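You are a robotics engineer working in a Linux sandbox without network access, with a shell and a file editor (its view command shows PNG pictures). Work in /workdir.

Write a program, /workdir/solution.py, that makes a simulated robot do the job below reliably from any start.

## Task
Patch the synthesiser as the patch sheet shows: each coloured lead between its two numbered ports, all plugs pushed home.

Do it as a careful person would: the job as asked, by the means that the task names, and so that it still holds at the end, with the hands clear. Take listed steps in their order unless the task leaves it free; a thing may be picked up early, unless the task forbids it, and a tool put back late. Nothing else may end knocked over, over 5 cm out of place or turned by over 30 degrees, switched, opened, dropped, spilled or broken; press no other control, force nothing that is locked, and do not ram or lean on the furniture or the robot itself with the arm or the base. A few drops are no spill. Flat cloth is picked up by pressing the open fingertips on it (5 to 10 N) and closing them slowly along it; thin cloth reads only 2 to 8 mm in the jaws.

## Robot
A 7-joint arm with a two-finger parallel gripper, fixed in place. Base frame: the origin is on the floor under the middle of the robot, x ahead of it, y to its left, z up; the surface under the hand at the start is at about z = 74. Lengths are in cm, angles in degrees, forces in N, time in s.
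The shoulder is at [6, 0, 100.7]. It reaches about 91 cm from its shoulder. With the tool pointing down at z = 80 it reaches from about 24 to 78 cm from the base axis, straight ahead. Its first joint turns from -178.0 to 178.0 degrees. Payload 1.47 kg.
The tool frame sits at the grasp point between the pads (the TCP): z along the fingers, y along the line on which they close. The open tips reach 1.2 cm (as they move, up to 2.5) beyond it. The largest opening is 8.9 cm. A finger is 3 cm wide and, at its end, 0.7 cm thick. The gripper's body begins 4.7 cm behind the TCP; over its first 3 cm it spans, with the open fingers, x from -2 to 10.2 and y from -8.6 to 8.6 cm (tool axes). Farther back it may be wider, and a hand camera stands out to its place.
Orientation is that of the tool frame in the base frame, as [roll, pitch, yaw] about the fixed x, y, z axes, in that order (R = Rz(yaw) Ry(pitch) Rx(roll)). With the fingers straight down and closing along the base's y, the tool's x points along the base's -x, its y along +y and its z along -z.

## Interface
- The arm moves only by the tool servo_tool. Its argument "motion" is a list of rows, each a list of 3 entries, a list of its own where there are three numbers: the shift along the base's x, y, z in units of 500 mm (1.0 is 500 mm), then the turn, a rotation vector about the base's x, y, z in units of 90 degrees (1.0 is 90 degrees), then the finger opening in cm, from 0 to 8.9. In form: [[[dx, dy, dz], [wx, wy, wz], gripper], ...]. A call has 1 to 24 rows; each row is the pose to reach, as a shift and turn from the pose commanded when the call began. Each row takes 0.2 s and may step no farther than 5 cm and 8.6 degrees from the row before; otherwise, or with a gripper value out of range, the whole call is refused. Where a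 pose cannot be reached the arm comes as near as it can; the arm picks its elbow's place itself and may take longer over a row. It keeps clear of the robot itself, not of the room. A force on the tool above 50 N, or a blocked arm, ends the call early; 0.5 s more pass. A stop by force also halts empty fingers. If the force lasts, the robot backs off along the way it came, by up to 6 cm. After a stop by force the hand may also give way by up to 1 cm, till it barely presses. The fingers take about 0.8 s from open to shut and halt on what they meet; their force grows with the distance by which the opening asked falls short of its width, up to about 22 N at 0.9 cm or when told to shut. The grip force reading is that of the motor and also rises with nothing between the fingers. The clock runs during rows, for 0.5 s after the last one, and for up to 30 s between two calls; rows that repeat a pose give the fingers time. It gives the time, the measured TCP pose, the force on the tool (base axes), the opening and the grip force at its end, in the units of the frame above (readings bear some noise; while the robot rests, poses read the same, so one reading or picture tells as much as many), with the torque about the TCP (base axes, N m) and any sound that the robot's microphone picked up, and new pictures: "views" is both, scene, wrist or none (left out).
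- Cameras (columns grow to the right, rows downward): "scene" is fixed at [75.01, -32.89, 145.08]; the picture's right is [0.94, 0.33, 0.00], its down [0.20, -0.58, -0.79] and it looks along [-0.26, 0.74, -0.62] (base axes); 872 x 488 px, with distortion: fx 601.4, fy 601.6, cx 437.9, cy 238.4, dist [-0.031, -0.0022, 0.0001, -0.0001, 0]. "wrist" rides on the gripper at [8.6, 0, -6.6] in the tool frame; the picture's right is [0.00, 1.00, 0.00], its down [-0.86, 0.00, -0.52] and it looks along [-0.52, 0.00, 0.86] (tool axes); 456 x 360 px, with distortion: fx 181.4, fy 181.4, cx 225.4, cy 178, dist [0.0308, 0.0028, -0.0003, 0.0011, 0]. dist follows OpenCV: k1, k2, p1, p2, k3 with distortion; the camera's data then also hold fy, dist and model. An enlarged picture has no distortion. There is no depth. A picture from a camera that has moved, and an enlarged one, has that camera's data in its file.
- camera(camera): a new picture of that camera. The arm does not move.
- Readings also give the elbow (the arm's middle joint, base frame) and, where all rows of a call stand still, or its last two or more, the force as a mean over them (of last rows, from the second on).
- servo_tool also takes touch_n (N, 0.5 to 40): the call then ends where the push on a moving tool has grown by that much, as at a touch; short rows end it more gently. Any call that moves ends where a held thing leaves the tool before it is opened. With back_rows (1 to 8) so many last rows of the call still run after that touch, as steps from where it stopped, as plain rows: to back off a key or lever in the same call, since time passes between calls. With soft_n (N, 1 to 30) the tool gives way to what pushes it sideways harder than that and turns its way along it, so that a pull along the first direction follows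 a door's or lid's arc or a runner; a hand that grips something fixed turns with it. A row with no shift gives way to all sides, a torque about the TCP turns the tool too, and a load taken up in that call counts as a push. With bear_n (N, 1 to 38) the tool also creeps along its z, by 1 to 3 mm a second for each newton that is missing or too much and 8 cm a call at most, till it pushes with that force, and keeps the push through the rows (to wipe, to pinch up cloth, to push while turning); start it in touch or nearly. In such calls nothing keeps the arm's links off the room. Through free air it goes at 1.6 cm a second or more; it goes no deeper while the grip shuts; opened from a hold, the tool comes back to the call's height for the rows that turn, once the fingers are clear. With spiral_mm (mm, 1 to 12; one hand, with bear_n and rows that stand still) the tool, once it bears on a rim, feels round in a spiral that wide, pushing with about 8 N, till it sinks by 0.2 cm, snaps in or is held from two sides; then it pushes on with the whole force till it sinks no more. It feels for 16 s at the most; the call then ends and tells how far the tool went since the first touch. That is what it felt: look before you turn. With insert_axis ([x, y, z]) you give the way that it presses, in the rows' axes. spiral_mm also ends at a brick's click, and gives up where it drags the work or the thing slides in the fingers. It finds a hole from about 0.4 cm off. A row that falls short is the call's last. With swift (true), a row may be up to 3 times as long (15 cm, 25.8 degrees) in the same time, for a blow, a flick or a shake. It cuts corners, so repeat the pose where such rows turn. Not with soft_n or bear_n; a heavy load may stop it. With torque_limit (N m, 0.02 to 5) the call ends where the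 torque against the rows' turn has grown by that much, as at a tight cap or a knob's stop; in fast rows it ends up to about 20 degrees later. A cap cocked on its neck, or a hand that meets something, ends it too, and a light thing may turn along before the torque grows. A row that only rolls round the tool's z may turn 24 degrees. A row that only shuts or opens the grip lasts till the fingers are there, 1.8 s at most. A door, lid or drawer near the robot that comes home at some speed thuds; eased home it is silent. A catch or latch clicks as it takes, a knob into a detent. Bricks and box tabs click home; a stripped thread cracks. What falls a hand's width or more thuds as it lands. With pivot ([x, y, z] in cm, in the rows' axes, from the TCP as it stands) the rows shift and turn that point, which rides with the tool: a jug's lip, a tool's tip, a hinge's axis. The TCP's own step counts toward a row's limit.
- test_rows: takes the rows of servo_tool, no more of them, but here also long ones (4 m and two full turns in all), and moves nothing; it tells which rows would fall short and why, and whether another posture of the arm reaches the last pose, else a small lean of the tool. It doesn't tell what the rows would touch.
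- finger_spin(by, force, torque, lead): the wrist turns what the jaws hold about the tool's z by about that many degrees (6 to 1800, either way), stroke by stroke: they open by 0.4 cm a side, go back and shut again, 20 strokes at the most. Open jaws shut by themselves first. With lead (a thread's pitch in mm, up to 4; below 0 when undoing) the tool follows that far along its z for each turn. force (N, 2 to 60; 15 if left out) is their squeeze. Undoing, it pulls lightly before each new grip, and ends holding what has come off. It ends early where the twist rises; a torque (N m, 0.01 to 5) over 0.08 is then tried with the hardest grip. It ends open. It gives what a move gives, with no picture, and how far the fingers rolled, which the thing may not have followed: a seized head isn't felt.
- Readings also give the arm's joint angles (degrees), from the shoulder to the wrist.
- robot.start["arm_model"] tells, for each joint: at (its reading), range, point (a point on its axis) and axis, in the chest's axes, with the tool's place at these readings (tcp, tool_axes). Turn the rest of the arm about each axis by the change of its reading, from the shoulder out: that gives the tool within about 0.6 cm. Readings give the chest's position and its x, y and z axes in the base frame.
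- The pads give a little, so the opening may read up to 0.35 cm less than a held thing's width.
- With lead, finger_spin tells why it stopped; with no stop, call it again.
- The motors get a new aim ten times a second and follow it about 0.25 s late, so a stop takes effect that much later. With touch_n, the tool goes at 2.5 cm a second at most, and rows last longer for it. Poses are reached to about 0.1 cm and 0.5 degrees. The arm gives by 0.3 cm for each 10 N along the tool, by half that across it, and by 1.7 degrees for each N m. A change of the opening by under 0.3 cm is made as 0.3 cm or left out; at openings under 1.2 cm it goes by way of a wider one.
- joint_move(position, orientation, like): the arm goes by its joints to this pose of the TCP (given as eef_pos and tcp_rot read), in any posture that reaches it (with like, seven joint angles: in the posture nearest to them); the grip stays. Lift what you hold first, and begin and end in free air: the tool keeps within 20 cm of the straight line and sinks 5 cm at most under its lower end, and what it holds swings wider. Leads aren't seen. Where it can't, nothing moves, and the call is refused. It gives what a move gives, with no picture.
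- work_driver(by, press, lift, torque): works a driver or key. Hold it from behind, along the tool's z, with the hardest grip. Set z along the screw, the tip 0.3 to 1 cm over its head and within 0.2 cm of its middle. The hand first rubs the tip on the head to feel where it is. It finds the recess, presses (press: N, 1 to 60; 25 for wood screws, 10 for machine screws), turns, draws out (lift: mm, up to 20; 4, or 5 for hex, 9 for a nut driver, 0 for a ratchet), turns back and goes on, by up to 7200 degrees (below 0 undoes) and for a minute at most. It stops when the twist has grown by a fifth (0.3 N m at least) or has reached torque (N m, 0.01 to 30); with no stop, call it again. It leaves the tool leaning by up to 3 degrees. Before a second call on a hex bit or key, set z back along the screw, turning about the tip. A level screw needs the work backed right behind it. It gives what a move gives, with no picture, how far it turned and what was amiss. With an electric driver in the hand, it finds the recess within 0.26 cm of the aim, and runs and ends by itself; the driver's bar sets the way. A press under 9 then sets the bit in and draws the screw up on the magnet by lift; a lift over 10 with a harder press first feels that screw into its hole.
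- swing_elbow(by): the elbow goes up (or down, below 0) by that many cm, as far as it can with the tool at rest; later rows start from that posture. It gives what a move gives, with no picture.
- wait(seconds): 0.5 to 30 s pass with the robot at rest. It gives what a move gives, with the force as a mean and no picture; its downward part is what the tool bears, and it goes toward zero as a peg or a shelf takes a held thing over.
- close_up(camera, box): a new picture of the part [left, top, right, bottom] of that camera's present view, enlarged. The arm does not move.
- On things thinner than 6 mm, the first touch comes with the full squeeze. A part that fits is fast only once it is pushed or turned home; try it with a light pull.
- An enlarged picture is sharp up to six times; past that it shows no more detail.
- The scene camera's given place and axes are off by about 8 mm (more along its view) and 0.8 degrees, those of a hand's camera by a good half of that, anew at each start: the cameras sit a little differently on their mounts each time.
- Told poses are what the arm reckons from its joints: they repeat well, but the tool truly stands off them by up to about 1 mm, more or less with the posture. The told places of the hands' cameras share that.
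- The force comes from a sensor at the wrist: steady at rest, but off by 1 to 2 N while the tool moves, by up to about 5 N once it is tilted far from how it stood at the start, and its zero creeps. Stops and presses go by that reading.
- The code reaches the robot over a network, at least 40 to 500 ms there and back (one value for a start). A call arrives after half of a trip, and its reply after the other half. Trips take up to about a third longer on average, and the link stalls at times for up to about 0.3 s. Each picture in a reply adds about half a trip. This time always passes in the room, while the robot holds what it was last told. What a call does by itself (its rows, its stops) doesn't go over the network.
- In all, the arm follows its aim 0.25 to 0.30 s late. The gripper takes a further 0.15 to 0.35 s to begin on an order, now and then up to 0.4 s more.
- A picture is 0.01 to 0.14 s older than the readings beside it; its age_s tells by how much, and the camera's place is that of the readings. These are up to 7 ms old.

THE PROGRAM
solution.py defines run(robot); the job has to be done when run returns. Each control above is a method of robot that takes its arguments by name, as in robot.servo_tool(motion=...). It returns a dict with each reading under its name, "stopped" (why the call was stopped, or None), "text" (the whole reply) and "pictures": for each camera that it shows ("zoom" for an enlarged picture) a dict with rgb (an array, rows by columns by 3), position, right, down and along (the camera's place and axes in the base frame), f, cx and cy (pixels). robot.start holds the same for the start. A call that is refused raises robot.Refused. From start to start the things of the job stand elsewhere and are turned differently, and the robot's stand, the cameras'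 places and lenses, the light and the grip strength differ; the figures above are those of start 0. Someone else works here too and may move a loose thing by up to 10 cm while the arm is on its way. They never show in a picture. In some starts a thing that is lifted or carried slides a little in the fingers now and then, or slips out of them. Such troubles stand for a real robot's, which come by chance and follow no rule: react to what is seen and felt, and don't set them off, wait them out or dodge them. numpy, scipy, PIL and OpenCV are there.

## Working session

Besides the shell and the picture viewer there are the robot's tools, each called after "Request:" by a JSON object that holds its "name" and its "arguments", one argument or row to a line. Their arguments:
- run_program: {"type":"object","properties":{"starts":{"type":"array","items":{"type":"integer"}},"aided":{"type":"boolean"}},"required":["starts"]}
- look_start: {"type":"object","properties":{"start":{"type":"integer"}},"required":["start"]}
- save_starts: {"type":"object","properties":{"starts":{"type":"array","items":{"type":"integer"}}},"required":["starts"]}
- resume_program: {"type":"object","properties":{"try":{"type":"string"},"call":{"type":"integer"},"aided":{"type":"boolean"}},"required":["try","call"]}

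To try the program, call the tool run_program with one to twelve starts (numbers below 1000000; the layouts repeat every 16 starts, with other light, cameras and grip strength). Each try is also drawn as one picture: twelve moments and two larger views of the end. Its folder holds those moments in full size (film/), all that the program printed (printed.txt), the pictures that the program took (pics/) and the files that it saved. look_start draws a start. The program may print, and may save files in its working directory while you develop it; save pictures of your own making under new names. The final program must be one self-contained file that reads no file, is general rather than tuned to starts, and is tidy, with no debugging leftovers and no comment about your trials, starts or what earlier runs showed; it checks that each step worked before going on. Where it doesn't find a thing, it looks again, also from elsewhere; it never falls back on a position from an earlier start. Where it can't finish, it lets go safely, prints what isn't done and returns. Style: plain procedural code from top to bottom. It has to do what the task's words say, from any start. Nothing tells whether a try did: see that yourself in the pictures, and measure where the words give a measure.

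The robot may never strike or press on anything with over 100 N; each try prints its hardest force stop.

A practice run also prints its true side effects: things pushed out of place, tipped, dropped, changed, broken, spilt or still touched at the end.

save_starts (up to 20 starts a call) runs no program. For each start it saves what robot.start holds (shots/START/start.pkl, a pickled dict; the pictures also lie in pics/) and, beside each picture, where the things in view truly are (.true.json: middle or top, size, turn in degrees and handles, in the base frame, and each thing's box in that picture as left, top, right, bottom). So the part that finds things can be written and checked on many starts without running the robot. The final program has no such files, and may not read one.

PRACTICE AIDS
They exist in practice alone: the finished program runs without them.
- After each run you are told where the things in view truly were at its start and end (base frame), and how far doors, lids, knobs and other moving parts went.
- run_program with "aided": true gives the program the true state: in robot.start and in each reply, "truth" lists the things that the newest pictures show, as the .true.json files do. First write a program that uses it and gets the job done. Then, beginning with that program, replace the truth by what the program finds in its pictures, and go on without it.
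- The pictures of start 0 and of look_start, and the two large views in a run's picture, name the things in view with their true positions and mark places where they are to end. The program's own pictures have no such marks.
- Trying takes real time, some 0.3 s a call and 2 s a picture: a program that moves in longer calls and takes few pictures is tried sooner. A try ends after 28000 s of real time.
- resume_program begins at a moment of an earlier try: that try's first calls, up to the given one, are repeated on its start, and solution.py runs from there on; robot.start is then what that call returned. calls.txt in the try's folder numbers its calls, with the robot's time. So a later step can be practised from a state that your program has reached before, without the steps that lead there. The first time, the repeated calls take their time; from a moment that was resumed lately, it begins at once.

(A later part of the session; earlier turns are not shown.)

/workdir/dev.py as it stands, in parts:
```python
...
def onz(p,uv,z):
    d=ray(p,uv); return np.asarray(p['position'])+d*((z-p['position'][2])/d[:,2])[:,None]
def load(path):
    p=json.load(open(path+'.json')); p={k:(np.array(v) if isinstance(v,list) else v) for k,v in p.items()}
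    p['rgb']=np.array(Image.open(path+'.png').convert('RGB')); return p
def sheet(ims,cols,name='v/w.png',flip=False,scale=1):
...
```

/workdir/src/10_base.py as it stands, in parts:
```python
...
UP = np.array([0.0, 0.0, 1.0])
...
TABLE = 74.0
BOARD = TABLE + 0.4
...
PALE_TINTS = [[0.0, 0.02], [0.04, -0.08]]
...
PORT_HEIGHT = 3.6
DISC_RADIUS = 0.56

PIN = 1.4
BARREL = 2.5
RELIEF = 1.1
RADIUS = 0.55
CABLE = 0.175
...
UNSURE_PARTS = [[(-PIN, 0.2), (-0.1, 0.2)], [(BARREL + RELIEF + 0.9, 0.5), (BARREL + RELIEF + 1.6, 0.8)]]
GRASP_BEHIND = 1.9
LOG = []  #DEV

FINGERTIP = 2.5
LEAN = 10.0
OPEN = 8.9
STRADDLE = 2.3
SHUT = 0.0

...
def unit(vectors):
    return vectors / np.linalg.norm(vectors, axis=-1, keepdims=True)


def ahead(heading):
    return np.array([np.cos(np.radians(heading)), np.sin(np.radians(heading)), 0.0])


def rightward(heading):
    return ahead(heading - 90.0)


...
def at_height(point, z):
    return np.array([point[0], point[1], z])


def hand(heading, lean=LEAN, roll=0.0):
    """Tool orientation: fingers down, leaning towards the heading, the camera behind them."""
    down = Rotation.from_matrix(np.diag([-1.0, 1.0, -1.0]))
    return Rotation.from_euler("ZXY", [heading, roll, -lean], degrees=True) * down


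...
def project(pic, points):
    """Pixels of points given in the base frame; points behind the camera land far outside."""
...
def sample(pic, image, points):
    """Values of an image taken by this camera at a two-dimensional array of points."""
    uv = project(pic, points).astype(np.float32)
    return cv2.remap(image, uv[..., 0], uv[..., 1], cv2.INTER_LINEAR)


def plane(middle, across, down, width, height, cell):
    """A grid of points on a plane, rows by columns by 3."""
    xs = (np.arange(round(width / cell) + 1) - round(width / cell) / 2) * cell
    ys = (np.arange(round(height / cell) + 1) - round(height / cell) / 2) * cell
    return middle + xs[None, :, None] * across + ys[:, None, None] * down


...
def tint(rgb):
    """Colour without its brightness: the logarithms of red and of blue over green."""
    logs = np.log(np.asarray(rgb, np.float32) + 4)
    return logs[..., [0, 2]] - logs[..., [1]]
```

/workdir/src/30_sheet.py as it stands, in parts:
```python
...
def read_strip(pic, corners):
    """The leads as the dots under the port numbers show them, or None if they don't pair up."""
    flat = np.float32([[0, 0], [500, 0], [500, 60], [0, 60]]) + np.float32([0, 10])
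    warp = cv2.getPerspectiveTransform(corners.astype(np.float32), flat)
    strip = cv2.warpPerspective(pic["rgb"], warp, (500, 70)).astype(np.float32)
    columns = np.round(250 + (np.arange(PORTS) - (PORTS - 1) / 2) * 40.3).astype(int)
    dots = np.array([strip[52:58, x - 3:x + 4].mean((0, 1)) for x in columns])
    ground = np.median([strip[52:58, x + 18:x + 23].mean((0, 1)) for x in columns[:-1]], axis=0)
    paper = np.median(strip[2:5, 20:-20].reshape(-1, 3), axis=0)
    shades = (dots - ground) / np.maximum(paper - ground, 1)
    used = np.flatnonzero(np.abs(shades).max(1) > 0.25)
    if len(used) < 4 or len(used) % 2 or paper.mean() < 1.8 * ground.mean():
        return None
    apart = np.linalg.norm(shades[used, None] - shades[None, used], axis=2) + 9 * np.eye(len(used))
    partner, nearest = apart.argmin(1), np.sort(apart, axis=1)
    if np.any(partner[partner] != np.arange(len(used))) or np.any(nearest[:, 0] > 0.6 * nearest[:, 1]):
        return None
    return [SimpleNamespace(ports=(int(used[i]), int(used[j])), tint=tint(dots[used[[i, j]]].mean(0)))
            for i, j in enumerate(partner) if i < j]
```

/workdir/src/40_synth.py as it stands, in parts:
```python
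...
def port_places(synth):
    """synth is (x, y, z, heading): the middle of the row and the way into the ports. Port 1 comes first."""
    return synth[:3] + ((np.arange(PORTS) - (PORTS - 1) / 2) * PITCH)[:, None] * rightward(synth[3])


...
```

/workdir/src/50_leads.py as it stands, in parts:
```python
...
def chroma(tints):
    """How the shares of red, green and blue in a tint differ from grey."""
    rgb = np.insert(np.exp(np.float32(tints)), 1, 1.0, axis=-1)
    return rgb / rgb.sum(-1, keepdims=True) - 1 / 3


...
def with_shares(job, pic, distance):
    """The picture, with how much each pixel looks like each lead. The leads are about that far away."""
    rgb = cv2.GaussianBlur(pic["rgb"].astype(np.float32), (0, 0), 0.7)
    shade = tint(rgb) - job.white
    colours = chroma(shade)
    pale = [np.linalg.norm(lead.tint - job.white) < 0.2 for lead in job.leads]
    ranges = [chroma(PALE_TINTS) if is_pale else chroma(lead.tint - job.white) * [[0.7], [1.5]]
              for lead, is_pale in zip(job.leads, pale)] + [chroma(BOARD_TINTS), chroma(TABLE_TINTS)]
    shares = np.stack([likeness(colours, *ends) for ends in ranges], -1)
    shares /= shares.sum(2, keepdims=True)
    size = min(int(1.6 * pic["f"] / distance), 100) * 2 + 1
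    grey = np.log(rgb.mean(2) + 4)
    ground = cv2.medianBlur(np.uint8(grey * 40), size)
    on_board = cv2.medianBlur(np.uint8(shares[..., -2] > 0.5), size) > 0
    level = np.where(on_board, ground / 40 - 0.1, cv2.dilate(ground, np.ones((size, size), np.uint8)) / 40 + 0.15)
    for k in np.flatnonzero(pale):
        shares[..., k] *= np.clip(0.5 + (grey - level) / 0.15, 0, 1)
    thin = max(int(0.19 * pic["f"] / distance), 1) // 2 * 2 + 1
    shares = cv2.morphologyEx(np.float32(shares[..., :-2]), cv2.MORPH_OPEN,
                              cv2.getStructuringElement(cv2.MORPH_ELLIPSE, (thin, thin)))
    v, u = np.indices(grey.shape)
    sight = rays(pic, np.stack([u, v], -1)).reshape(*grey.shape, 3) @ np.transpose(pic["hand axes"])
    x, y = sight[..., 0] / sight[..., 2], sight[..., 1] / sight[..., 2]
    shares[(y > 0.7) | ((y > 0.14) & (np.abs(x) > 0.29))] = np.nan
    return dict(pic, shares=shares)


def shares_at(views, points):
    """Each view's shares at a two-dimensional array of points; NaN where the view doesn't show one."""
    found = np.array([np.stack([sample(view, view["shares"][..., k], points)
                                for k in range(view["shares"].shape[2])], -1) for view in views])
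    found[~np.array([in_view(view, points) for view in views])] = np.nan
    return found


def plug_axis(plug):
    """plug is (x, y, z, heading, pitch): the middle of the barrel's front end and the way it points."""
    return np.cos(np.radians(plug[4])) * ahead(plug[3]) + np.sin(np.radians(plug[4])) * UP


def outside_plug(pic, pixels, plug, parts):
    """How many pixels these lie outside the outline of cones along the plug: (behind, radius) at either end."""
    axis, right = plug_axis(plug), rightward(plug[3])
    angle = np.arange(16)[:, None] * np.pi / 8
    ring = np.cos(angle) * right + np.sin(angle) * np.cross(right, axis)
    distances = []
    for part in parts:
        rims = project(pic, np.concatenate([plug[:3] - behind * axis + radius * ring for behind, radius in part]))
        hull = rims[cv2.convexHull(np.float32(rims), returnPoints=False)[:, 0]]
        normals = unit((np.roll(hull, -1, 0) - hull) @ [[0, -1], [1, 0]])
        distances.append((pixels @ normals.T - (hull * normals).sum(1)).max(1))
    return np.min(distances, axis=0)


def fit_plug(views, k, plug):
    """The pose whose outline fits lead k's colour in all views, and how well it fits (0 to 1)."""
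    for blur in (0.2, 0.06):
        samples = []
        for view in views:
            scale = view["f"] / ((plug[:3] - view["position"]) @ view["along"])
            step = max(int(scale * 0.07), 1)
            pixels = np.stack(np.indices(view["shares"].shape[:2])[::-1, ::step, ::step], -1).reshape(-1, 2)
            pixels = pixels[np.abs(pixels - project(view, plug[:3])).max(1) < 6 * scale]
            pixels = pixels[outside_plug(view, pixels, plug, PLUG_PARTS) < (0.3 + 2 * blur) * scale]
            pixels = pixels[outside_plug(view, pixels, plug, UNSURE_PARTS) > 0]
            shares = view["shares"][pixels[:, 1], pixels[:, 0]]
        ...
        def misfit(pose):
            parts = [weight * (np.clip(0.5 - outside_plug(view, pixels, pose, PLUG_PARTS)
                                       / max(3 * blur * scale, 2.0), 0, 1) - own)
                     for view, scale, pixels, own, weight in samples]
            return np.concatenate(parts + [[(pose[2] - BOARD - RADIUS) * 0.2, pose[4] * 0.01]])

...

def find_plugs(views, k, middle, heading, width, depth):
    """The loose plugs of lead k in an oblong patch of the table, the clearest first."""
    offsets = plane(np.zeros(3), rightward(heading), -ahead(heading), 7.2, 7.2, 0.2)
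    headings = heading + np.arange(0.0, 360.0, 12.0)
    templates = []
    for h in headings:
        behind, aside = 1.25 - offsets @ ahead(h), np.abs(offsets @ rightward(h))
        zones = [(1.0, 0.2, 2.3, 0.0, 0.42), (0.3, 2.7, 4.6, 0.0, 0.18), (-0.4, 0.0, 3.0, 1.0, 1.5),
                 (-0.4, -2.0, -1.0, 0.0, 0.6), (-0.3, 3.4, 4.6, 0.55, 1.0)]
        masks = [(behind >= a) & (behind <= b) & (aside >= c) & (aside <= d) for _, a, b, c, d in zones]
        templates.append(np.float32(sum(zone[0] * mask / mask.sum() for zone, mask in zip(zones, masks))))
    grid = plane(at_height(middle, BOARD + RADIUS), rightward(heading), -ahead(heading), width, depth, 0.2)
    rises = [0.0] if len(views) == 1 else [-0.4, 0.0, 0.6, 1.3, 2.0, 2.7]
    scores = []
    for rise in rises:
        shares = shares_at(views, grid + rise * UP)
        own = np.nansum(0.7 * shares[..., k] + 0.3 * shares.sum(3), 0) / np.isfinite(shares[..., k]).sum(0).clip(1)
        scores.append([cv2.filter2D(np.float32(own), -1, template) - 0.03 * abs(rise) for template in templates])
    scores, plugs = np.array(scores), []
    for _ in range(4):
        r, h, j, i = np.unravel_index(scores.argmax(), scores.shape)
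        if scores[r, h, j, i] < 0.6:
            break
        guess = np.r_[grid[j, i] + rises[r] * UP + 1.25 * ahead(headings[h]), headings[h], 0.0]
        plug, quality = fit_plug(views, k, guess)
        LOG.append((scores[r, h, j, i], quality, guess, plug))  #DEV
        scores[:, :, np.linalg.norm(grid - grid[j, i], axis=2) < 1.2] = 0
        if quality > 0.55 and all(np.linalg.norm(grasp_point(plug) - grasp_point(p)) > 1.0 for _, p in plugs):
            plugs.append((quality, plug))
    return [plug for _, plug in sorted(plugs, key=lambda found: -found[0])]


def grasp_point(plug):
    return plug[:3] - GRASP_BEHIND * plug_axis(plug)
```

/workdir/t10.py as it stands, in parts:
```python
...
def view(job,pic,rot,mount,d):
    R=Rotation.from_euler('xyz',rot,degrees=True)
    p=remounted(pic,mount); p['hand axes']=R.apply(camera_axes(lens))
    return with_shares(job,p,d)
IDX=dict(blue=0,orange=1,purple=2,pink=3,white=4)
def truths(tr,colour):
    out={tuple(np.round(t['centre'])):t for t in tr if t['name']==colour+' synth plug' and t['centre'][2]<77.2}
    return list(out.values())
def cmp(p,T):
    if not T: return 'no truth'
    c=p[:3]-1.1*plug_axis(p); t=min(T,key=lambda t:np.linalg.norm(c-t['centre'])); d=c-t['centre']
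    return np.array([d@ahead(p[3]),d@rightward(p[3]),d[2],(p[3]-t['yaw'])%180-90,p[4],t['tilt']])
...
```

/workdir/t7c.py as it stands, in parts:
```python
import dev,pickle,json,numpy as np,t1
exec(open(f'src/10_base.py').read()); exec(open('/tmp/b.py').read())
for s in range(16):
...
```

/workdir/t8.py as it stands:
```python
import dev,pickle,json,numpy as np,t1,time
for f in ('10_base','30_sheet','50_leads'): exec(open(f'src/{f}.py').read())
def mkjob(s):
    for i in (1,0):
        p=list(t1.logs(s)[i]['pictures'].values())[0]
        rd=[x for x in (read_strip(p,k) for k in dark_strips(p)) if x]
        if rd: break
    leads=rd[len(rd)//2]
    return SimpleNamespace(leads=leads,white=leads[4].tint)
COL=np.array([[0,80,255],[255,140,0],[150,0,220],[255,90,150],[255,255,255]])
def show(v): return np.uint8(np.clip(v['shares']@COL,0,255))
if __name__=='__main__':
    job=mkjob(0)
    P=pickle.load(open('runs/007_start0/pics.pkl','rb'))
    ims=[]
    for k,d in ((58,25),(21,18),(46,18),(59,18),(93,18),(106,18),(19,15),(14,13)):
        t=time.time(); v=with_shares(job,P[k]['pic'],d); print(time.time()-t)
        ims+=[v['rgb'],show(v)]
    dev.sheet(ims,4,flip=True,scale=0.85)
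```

```bash
cd /workdir; python3 - <<'EOF'
s=open('src/30_sheet.py').read()
s=s.replace('''    return [SimpleNamespace(ports=(int(used[i]), int(used[j])), tint=tint(dots[used[[i, j]]].mean(0)))
            for i, j in enumerate(partner) if i < j]
''','''    return [SimpleNamespace(ports=(int(used[i]), int(used[j])), tint=tint(dots[used[[i, j]]].mean(0)) - tint(paper),
                            paper=tint(paper)) for i, j in enumerate(partner) if i < j]
''')
open('src/30_sheet.py','w').write(s)
EOF
python3 - <<'EOF'
import os; os.chdir('/workdir')
import sys; sys.path.insert(0,'.')
from t8 import *
for s in range(16):
    j=mkjob(s); print(s,j.leads[4].tint.round(3),j.leads[4].paper.round(2),end=' | ')
EOF
grep -n "reach\|refused\|stop" runs/007_start0/out.txt | cut -c1-330 | head -8; grep -m3 -B1 -A3 "grip " runs/007_start0/out.txt | cut -c1-200; grep "push\|ease" runs/007_start0/out.txt | head -40 | cut -c1-120
```

```text
0 [-0.029  0.045] [ 0.14 -0.22] | 1 [-0.016  0.014] [ 0.13 -0.23] | 2 [-0.014  0.019] [ 0.13 -0.23] | 3 [-0.009  0.003] [ 0.17 -0.25] | 4 [-0.009  0.034] [ 0.14 -0.22] | 5 [-0.014  0.022] [ 0.13 -0.25] | 6 [-0.013  0.03 ] [ 0.11 -0.21] | 7 [-0.015  0.008] [ 0.1  -0.24] | 8 [-0.024  0.022] [ 0.12 -0.24] | 9 [-0.     0.003] [ 0.09 -0.15] | 10 [-0.02   0.012] [ 0.13 -0.22] | 11 [-0.01   0.014] [ 0.12 -0.22] | 12 [-0.027  0.018] [ 0.11 -0.15] | 13 [-0.004 -0.001] [ 0.11 -0.2 ] | 14 [-0.003  0.004] [ 0.12 -0.17] | 15 [-0.014  0.022] [ 0.15 -0.2 ] | 25:  33.4    . [64.37, 23.56, 77.24] [-180.0, 10.0, -138.9] [0.0, 0.7, 0.3] 2.28 j7 138.20 stopped in row 7: the force on the tool changed by as much as was asked; the commanded pose now lies on the row's line, as far along as the tool got
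85:  84.5    . [62.93, 28.35, 77.2] [-180.0, 9.7, -113.0] [0.9, 0.1, 0.0] 2.33 j7 118.70 stopped in row 7: the force on the tool changed by as much as was asked; the commanded pose now lies on the row's line, as far along as the tool got
151: 140.8    . [49.76, 40.42, 77.21] [-179.9, 9.9, -139.0] [-0.2, -0.1, 0.3] 2.33 j7 165.30 stopped in row 8: the force on the tool changed by as much as was asked; the commanded pose now lies on the row's line, as far along as the tool got
216: 200.2    . [49.87, 39.69, 77.19] [179.9, 10.0, -67.0] [0.0, -0.4, 0.7] 2.33 j7 91.80 stopped in row 9: the force on the tool changed by as much as was asked; the commanded pose now lies on the row's line, as far along as the tool got
228: 215.1    . [59.07, 36.85, 79.89] [180.0, 9.9, -135.0] [0.2, -0.2, -0.3] 1.08 j7 153.50 stopped in row 8: the force on the tool changed by as much as was asked; the commanded pose now lies on the row's line, as far along as the tool got
290: 262.3    . [57.21, 32.05, 77.34] [180.0, 10.5, -139.2] [1.0, 1.2, 2.1] 2.35 j7 151.80 stopped in row 9: the force on the tool changed by as much as was asked; the commanded pose now lies on the row's line, as far along as the tool got
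352: 320.4    . [55.95, 36.47, 77.95] [-180.0, 10.1, -132.0] [0.1, 0.8, 0.5] 2.33 j7 150.00 stopped in row 6: the force on the tool changed by as much as was asked; the commanded pose now lies on the row's line, as far along as the tool got
357: 325.2    . [55.87, 36.43, 82.28] [-179.9, 10.1, -132.1] [-0.1, -0.1, -0.5] 0.00 j7 152.20 stopped in row 3: the held thing left the tool; the commanded pose is now the measured one
  36.9    . [64.36, 23.57, 77.31] [180.0, 10.1, -139.0] [0.6, 0.5, -0.3] 1.08 j7 138.20
  36.9 grip 1.08 77.31 [-1.89, 0.01, 2.79]
  36.9    pic 12 run
  38.5    . [64.36, 23.55, 81.7] [180.0, 10.1, -139.0] [0.3, -0.1, -0.6] 1.08 j7 140.50
  39.9    . [68.99, 24.91, 81.8] [-179.8, 9.9, -134.7] [0.1, 0.0, -0.2] 1.08 j7 138.30
--
  88.0    . [62.93, 28.35, 77.29] [-179.6, 10.0, -112.9] [0.7, 0.1, -0.2] 1.08 j7 118.40
  88.0 grip 1.08 77.29 [-1.91, 0.03, 2.66]
  88.0    pic 23 run
  89.7    . [62.92, 28.38, 81.72] [179.7, 10.1, -113.1] [-0.1, 0.0, -0.6] 1.08 j7 120.30
  91.4    . [66.78, 27.05, 81.59] [180.0, 10.0, -134.6] [-0.4, 0.5, -0.5] 1.08 j7 140.40
--
 144.8    . [49.76, 40.4, 77.3] [-179.9, 9.9, -139.0] [0.4, 0.1, -0.7] 1.08 j7 165.40
 144.8 grip 1.08 77.30 [-1.9, -0.01, 2.67]
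 144.8    pic 36 run
 146.4    . [49.79, 40.36, 81.7] [-179.9, 9.9, -139.0] [0.2, -0.3, -0.5] 1.08 j7 167.50
 149.8    . [71.15, 22.64, 81.64] [-179.9, 10.4, -135.1] [0.0, 0.6, -0.4] 1.08 j7 138.10
  46.7 push [-0.81, 0.02, -0.05] [-3.78, -0.21, 1.33] [-0.1, 0.3, 0.03] [0.09, -0.06, 0.03]
  46.7    pic 15 push_home
  48.4 push [-0.68, 0.01, -0.05] [-2.66, -0.5, -0.24] [0.1, 0.1, -0.03] [-0.01, -0.08, 0.01]
  49.7 push [-0.51, 0.01, -0.06] [-3.71, -0.53, 0.55] [0.1, -0.0, -0.03] [0.0, -0.01, 0.01]
  51.1 push [-0.46, 0.01, -0.06] [-4.52, -0.96, 0.2] [0.0, 0.1, -0.05] [-0.02, -0.11, 0.02]
  52.4 push [-0.46, 0.01, -0.03] [-5.47, -0.42, 0.38] [0.1, 0.2, 0.06] [-0.04, -0.09, 0.01]
  53.8 push [-0.33, 0.02, -0.04] [-7.58, -0.57, 0.66] [-0.2, -0.0, 0.11] [0.11, -0.11, 0.05]
  55.1 push [-0.31, 0.02, -0.04] [-8.8, -0.28, 1.01] [-0.2, 0.1, 0.21] [0.05, -0.11, 0.03]
  56.5 push [-0.15, -0.0, -0.04] [-9.22, -1.21, 0.86] [-0.2, 0.1, 0.21] [0.02, -0.15, 0.04]
  57.8 push [-0.04, 0.01, -0.06] [-8.31, -0.58, 0.0] [0.0, 0.3, -0.25] [0.06, -0.16, 0.03]
  59.1 push [0.13, 0.05, -0.05] [-8.54, -0.18, 0.19] [0.1, 0.0, 0.07] [-0.01, -0.2, 0.01]
  60.5 push [0.15, 0.05, -0.05] [-10.62, -0.38, 0.96] [0.1, 0.1, 0.17] [0.1, -0.24, 0.02]
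  61.9 push [0.16, 0.04, -0.06] [-13.53, -1.57, 2.09] [-0.0, 0.3, 0.15] [0.07, -0.24, 0.01]
  63.2 push [0.15, 0.04, -0.06] [-16.27, -2.09, 2.8] [-0.2, 0.4, -0.09] [0.1, -0.33, 0.0]
  63.2    pic 16 push_home
  64.9 ease [0.16, 0.04, -0.04] [-5.84, 1.7, -2.15]
  66.2 ease [0.16, 0.04, -0.04] [-5.01, 1.21, -2.35]
  67.6 ease [0.16, 0.04, -0.04] [-2.79, 1.31, -2.04]
  98.3 push [-0.87, 0.05, 0.07] [-4.61, -1.94, 1.93] [-0.2, 0.3, 0.15] [0.04, -0.06, 0.05]
  98.3    pic 26 push_home
  99.9 push [-0.82, 0.05, 0.07] [-4.76, -0.9, 0.83] [-0.1, 0.4, 0.26] [-0.02, -0.11, 0.01]
 101.3 push [-0.67, 0.04, 0.05] [-3.87, -0.51, 0.48] [0.0, 0.3, -0.12] [0.06, -0.08, 0.03]
 102.6 push [-0.51, 0.04, 0.06] [-4.19, -0.74, 0.03] [0.0, -0.2, 0.08] [-0.04, -0.07, 0.01]
 104.0 push [-0.5, 0.04, 0.06] [-5.56, -1.29, 0.52] [-0.1, -0.2, 0.06] [-0.04, -0.05, 0.02]
 105.3 push [-0.44, 0.03, 0.05] [-7.99, -1.26, 1.5] [-0.1, -0.1, 0.06] [0.04, -0.07, 0.04]
 106.7 push [-0.38, 0.04, 0.05] [-8.4, -0.61, 1.36] [0.2, 0.4, 0.11] [0.01, -0.22, 0.0]
 108.0 push [-0.38, 0.04, 0.05] [-10.06, -0.81, 1.85] [0.1, 0.6, 0.1] [0.04, -0.23, 0.04]
 109.4 push [-0.31, 0.03, 0.04] [-11.95, -1.03, 1.96] [0.0, 0.3, -0.22] [0.06, -0.23, 0.04]
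 110.7 push [-0.26, 0.02, 0.04] [-13.46, -2.25, 2.21] [-0.2, 0.3, -0.05] [0.03, -0.3, 0.06]
 110.7    pic 27 push_home
 112.4 push [-0.24, 0.02, 0.03] [-13.88, -1.48, 1.29] [-0.2, 0.4, 0.05] [0.02, -0.35, 0.04]
 113.7 push [-0.03, 0.03, 0.02] [-11.96, -0.42, 0.13] [-0.1, -0.0, 0.36] [0.03, -0.31, 0.01]
 115.1 push [0.09, 0.02, 0.03] [-12.17, 0.4, -0.22] [0.49, -0.2, 0.27] [0.04, -0.29, 0.0]
 115.1    pic 28 push_home
 116.7 push [0.15, -0.0, 0.05] [-13.87, -0.8, 0.22] [-0.0, 0.1, 0.08] [0.05, -0.3, -0.01]
 118.1 push [0.15, -0.0, 0.05] [-17.78, -1.55, 1.35] [-0.0, 0.3, 0.08] [0.1, -0.37, 0.02]
 118.1    pic 29 push_home
 119.8 ease [0.15, -0.01, 0.07] [-7.2, 1.97, -1.86]
 121.1 ease [0.15, -0.02, 0.11] [-4.5, 2.31, -2.58]
 122.5 ease [0.16, -0.02, 0.12] [-2.53, 2.17, -2.36]
```

```bash
cd /workdir; python3 - <<'EOF'
import re
s=open('src/10_base.py').read()
s=re.sub(r"BOARD_TINTS = .*\nTABLE_TINTS = .*\nPALE_TINTS = .*\n","BOARD_TINTS = [[0.17, -0.27], [0.39, -0.79]]\nTABLE_TINTS = [[-0.12, -0.03], [-0.05, -0.24]]\nPALE_TINTS = [[-0.015, 0.035], [0.03, -0.07]]\n",s)
s=s.replace("DISC_RADIUS = 0.56\n","DISC_RADIUS = 0.56\nPANEL_FOOT = 3.0\n")
s=s.replace("LEAN = 10.0\nOPEN = 8.9\nSTRADDLE = 2.3\n","FINGER_WIDTH = 3.0\nFINGER_THICKNESS = 0.7\nLEANS = (3.0, 8.0, 13.0, 18.0)\nOPEN = 8.9\nSTRADDLE = 2.1\n")
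s=s.replace("def hand(heading, lean=LEAN, roll=0.0):","def hand(heading, lean, roll=0.0):")
open('src/10_base.py','w').write(s)

s=open('src/50_leads.py').read()
s=s.replace('''    shade = tint(rgb) - job.white
    colours = chroma(shade)
    pale = [np.linalg.norm(lead.tint - job.white) < 0.2 for lead in job.leads]
    ranges = [chroma(PALE_TINTS) if is_pale else chroma(lead.tint - job.white) * [[0.7], [1.5]]''','''    colours = chroma(tint(rgb) - job.leads[0].paper)
    pale = [np.linalg.norm(lead.tint) < 0.2 for lead in job.leads]
    ranges = [chroma(PALE_TINTS) if is_pale else chroma(lead.tint) * [[0.7], [1.5]]''')
s=s.replace('''        hull = rims[cv2.convexHull(np.float32(rims), returnPoints=False)[:, 0]]
        normals = unit((np.roll(hull, -1, 0) - hull) @ [[0, -1], [1, 0]])
''','''        hull = rims[cv2.convexHull(np.float32(rims), returnPoints=False)[:, 0]]
        normals = unit((np.roll(hull, -1, 0) - hull) @ [[0, -1], [1, 0]] + 1e-9)
''')
s=s.replace('''[[(pose[2] - BOARD - RADIUS) * 0.2, pose[4] * 0.01]])''','''[[(pose[2] - BOARD - RADIUS) * trust, pose[4] * trust / 30]])''')
s=s.replace('''    for blur in (0.2, 0.06):
''','''    trust = 3.0 if len(views) == 1 else 0.2
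    for blur in (0.2, 0.06):
''')
s=s.replace('''def find_plugs(views, k, middle, heading, width, depth):
    """The loose plugs of lead k in an oblong patch of the table, the clearest first."""
''','''def is_loose(job, views, plug):
    """Whether what was sighted lies before the panel and is not one of the plugs already in it."""
    middle = plug[:3] - BARREL / 2 * plug_axis(plug)
    sights = unit(middle - np.array([view["position"] for view in views]))
    for seated in port_places(job.synth)[list(job.seated)] - BARREL / 2 * ahead(job.synth[3]):
        if np.linalg.norm(np.cross(sights, seated - middle), axis=1).max() < 1.2:
            return False
    return (job.synth[:3] - middle) @ ahead(job.synth[3]) > 0.3


def find_plugs(job, views, k, middle, width, depth):
    """The loose plugs of lead k in an oblong patch of the table, the clearest first."""
    heading = job.synth[3]
''')
s=s.replace('''    scores, plugs = np.array(scores), []
    for _ in range(4):''','''    scores, plugs = np.array(scores), []
    for _ in range(6):''')
s=s.replace('''        plug, quality = fit_plug(views, k, guess)
        LOG.append((scores[r, h, j, i], quality, guess, plug))  #DEV
        scores[:, :, np.linalg.norm(grid - grid[j, i], axis=2) < 1.2] = 0
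        if quality > 0.55 and all(np.linalg.norm(grasp_point(plug) - grasp_point(p)) > 1.0 for _, p in plugs):
            plugs.append((quality, plug))
    return [plug for _, plug in sorted(plugs, key=lambda found: -found[0])]
''','''        LOG.append([scores[r, h, j, i], 0])  #DEV
        scores[:, :, np.linalg.norm(grid - grid[j, i], axis=2) < 1.8] = 0
        if not is_loose(job, views, guess):
            continue
        plug, quality = fit_plug(views, k, guess)
        LOG[-1][1] = quality  #DEV
        if (quality > 0.65 and is_loose(job, views, plug)
                and all(np.linalg.norm(grasp_point(plug) - grasp_point(other)) > 1.0 for other in plugs)):
            plugs.append(plug)
    return plugs
''')
s+='''def chart_clutter(views, middle, size):
    """Where each lead stands higher than a cable lying flat. The last layer is what too few views show."""
    grid = plane(at_height(middle, 0.0), rightward(90.0), -ahead(90.0), size, size, CHART_CELL)
    filled = False
    for z in np.arange(BOARD + 5.2, BOARD + 1.1, -0.25):
        shares = shares_at(views, grid + z * UP)
        unseen = np.isfinite(shares[..., :1]).sum(0) < 2
        filled |= (np.fmin.reduce(shares) > 0.5) & ~unseen
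    return grid, np.concatenate([filled, unseen], axis=2)


def in_the_way(chart, k, point, heading, margin=0.15):
    """The area of other things in the room that the fingers need to take lead k at this point."""
    grid, filled = chart
    along, aside = np.abs((grid - point) @ ahead(heading) + 0.1), np.abs((grid - point) @ rightward(heading))
    room = (along < FINGER_WIDTH / 2 + 0.15 + margin) & (aside < STRADDLE / 2 + FINGER_THICKNESS + margin - 0.15)
    others = np.delete(filled, k, axis=2).any(2) | (filled[..., k] & (aside > 0.85))
    return (room & others).sum() * CHART_CELL ** 2


def trace_cable(views, k, plug):
    """Points half a centimetre apart along the cable behind a plug, as far as it can be followed."""
    paths = (plug[:3] - (BARREL + RELIEF) * plug_axis(plug))[None, None]
    angles, evidence = np.array([[plug[3] + 180.0, -plug[4]]]), np.ones((1, 1))
    costs = np.zeros(1)
    bends = np.array([[turn, rise] for turn in (-24, -12, -5, 0, 5, 12, 24) for rise in (-10, 0, 10)], float)
    probes = 0.12 * np.vstack([np.zeros(3), np.eye(3), -np.eye(3)])
    for _ in range(32):
        parent = np.repeat(np.arange(len(paths)), len(bends))
        bend = np.tile(bends, (len(paths), 1))
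        angles = (angles[parent] + bend) * [1.0, 0.85]
        turn, rise = np.radians(angles.T)
        tips = paths[parent, -1] + 0.5 * np.c_[np.cos(turn) * np.cos(rise), np.sin(turn) * np.cos(rise), np.sin(rise)]
        tips[:, 2] = np.maximum(tips[:, 2], TABLE + CABLE)
        shares = shares_at(views, tips[:, None] + probes)
        seen = np.nan_to_num(0.6 * shares[..., k] + 0.4 * shares.sum(3), nan=0.4).mean((0, 2))
        costs = costs[parent] - seen + (bend ** 2).sum(1) / 4000
        order = np.argsort(costs)
        best = order[np.sort(np.unique(np.round(tips[order] / 0.12), axis=0, return_index=True)[1])[:60]]
        paths = np.concatenate([paths[parent[best]], tips[best, None]], axis=1)
        evidence = np.c_[evidence[parent[best]], seen[best]]
        angles, costs = angles[best], costs[best]
    lost = np.flatnonzero(np.convolve(evidence[0], np.ones(5) / 5, "valid") < 0.35)
    length = lost[0] if len(lost) else len(paths[0])
    return paths[0, :length], evidence[0, :length]


def find_edge(pic, line, axis, reach, darkening):
    """How far along the axis a line of points must shift to lie on an edge, and that edge's contrast."""
    shifts = np.arange(-reach, reach + 0.01, 0.02)
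    logs = np.log(cv2.GaussianBlur(pic["rgb"].astype(np.float32), (0, 0), 0.8) + 8)
    front, back = (sample(pic, logs, line + (shifts[:, None, None] + d) * axis) for d in (0.06, -0.06))
    steps = np.median(front - back, axis=1)
    contrast = steps.mean(1) if darkening else np.linalg.norm(steps, axis=1)
    return float(shifts[contrast.argmax()]), float(contrast.max())


def top_of_rim(middle, axis):
    """Points on the upper side of the barrel's rim, leaving out where the pin shows."""
    right = unit(np.cross(axis, UP))
    angle = np.radians(np.r_[-55:-19:4, 23:56:4])[:, None]
    return middle + (RADIUS - 0.02) * (np.sin(angle) * right + np.cos(angle) * np.cross(right, axis))


'''
open('src/50_leads.py','w').write(s)
s=open('src/10_base.py').read()
s=s.replace("GRASP_BEHIND = 1.9\n","GRASP_BEHIND = 1.9\nCHART_CELL = 0.15\n")
open('src/10_base.py','w').write(s)
s=open('t8.py').read()
s=s.replace("return SimpleNamespace(leads=leads,white=leads[4].tint)","return SimpleNamespace(leads=leads,seated={})").replace("('10_base','30_sheet','50_leads')","('10_base','30_sheet','40_synth','50_leads')")
open('t8.py','w').write(s)
EOF
cat > t14.py <<'EOF'
from t10 import *
def draw_chart(chart,plugs=(),path=None,scale=3):
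    grid,f=chart; im=np.uint8(np.clip(f[...,:5]@COL+f[...,5:]*50,0,255))
    im=cv2.resize(im,None,fx=scale,fy=scale,interpolation=cv2.INTER_NEAREST)
    px=lambda p:(int(((p[0]-grid[0,0,0])/CHART_CELL+0.5)*scale),int(((grid[0,0,1]-p[1])/CHART_CELL+0.5)*scale))
    for g,h in plugs:
        pts=[px(g+a*ahead(h)+b*rightward(h)) for a,b in ((1.7,1.75),(1.7,-1.75),(-1.9,-1.75),(-1.9,1.75))]
        cv2.polylines(im,[np.array(pts)],True,(0,255,0),1)
    if path is not None:
        for p in path: cv2.circle(im,px(p),2,(0,255,255),-1)
    return im
if __name__=='__main__':
    job=mkjob(0); P=pickle.load(open('runs/007_start0/pics.pkl','rb')); ims=[]
    for k in (20,45,58,80,92,105):
        V=[view(job,P[j]['pic'],P[j]['rot'],P[j]['mount'],d) for j,d in ((k,25),(k+1,19),(k+2,16))]
        col=P[k]['tag']['colour']; job.synth=S=P[k+1]['synth']; T=truths(P[k]['truth'],col)
        c=onz=dev.onz(V[2],[228,180],75)[0]
        p=find_plugs(job,V,IDX[col],c,4,4)[0]
        t=time.time(); ch=chart_clutter(V,grasp_point(p),14); t1_=time.time()-t
        t=time.time(); path,ev=trace_cable(V,IDX[col],p)
        print(k,col,cmp(p,T),'way %.2f'%in_the_way(ch,IDX[col],grasp_point(p),p[3]),'%.1f %.1f s'%(t1_,time.time()-t),path[::3,2],ev[::3])
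        im=V[1]['rgb'].copy()
        for u in project(V[1],path).astype(int): cv2.circle(im,tuple(map(int,u)),2,(0,255,255),-1)
        ims+=[im[::-1,::-1],draw_chart(ch,[(grasp_point(p),p[3])],path,3)]
    dev.sheet(ims,4,scale=0.8)
EOF
python3 t14.py
```

```text
20 white [-0.18  0.01  0.13 -0.28  1.81 90.  ] way 0.00 0.1 0.3 s [75.05 75.02 74.81 74.87 74.91 74.93 74.94 74.95 74.88 74.59 74.36] [1.   0.97 0.98 0.59 0.6  0.59 0.59 0.59 0.59 0.59 0.59]
45 purple [-0.11 -0.15  0.05 -1.07 -6.8  85.  ] way 0.00 0.1 0.3 s [75.34 75.47 75.55 75.46 75.17 74.98 74.87 74.8  74.76 74.54 74.41] [1.   0.91 0.97 0.54 0.55 0.57 0.58 0.59 0.58 0.6  0.59]
58 blue [ 0.06  0.06 -0.2   0.25  0.41 90.  ] way 2.99 0.1 0.3 s [74.78 75.1  75.55 76.3  76.99 77.43 77.7  77.87 77.97 78.04 78.08] [1.   0.96 0.97 0.8  0.57 0.57 0.58 0.59 0.59 0.6  0.4 ]
80 pink [ 0.92 -0.06  0.18  1.75 -5.43 90.  ] way 2.72 0.1 0.3 s [75.31] [1.]
92 pink [-0.19  0.03  0.08 -0.42  0.64 90.  ] way 0.00 0.1 0.2 s [75.05 75.04 75.24 75.65 75.78 75.87 75.92 75.95 75.97 75.98 75.99] [1.   0.96 0.98 0.59 0.59 0.58 0.58 0.6  0.6  0.6  0.59]
105 orange [ 0.96 -0.04 -0.15 -1.61  2.61 90.  ] way 1.71 0.1 0.2 s [] []
```

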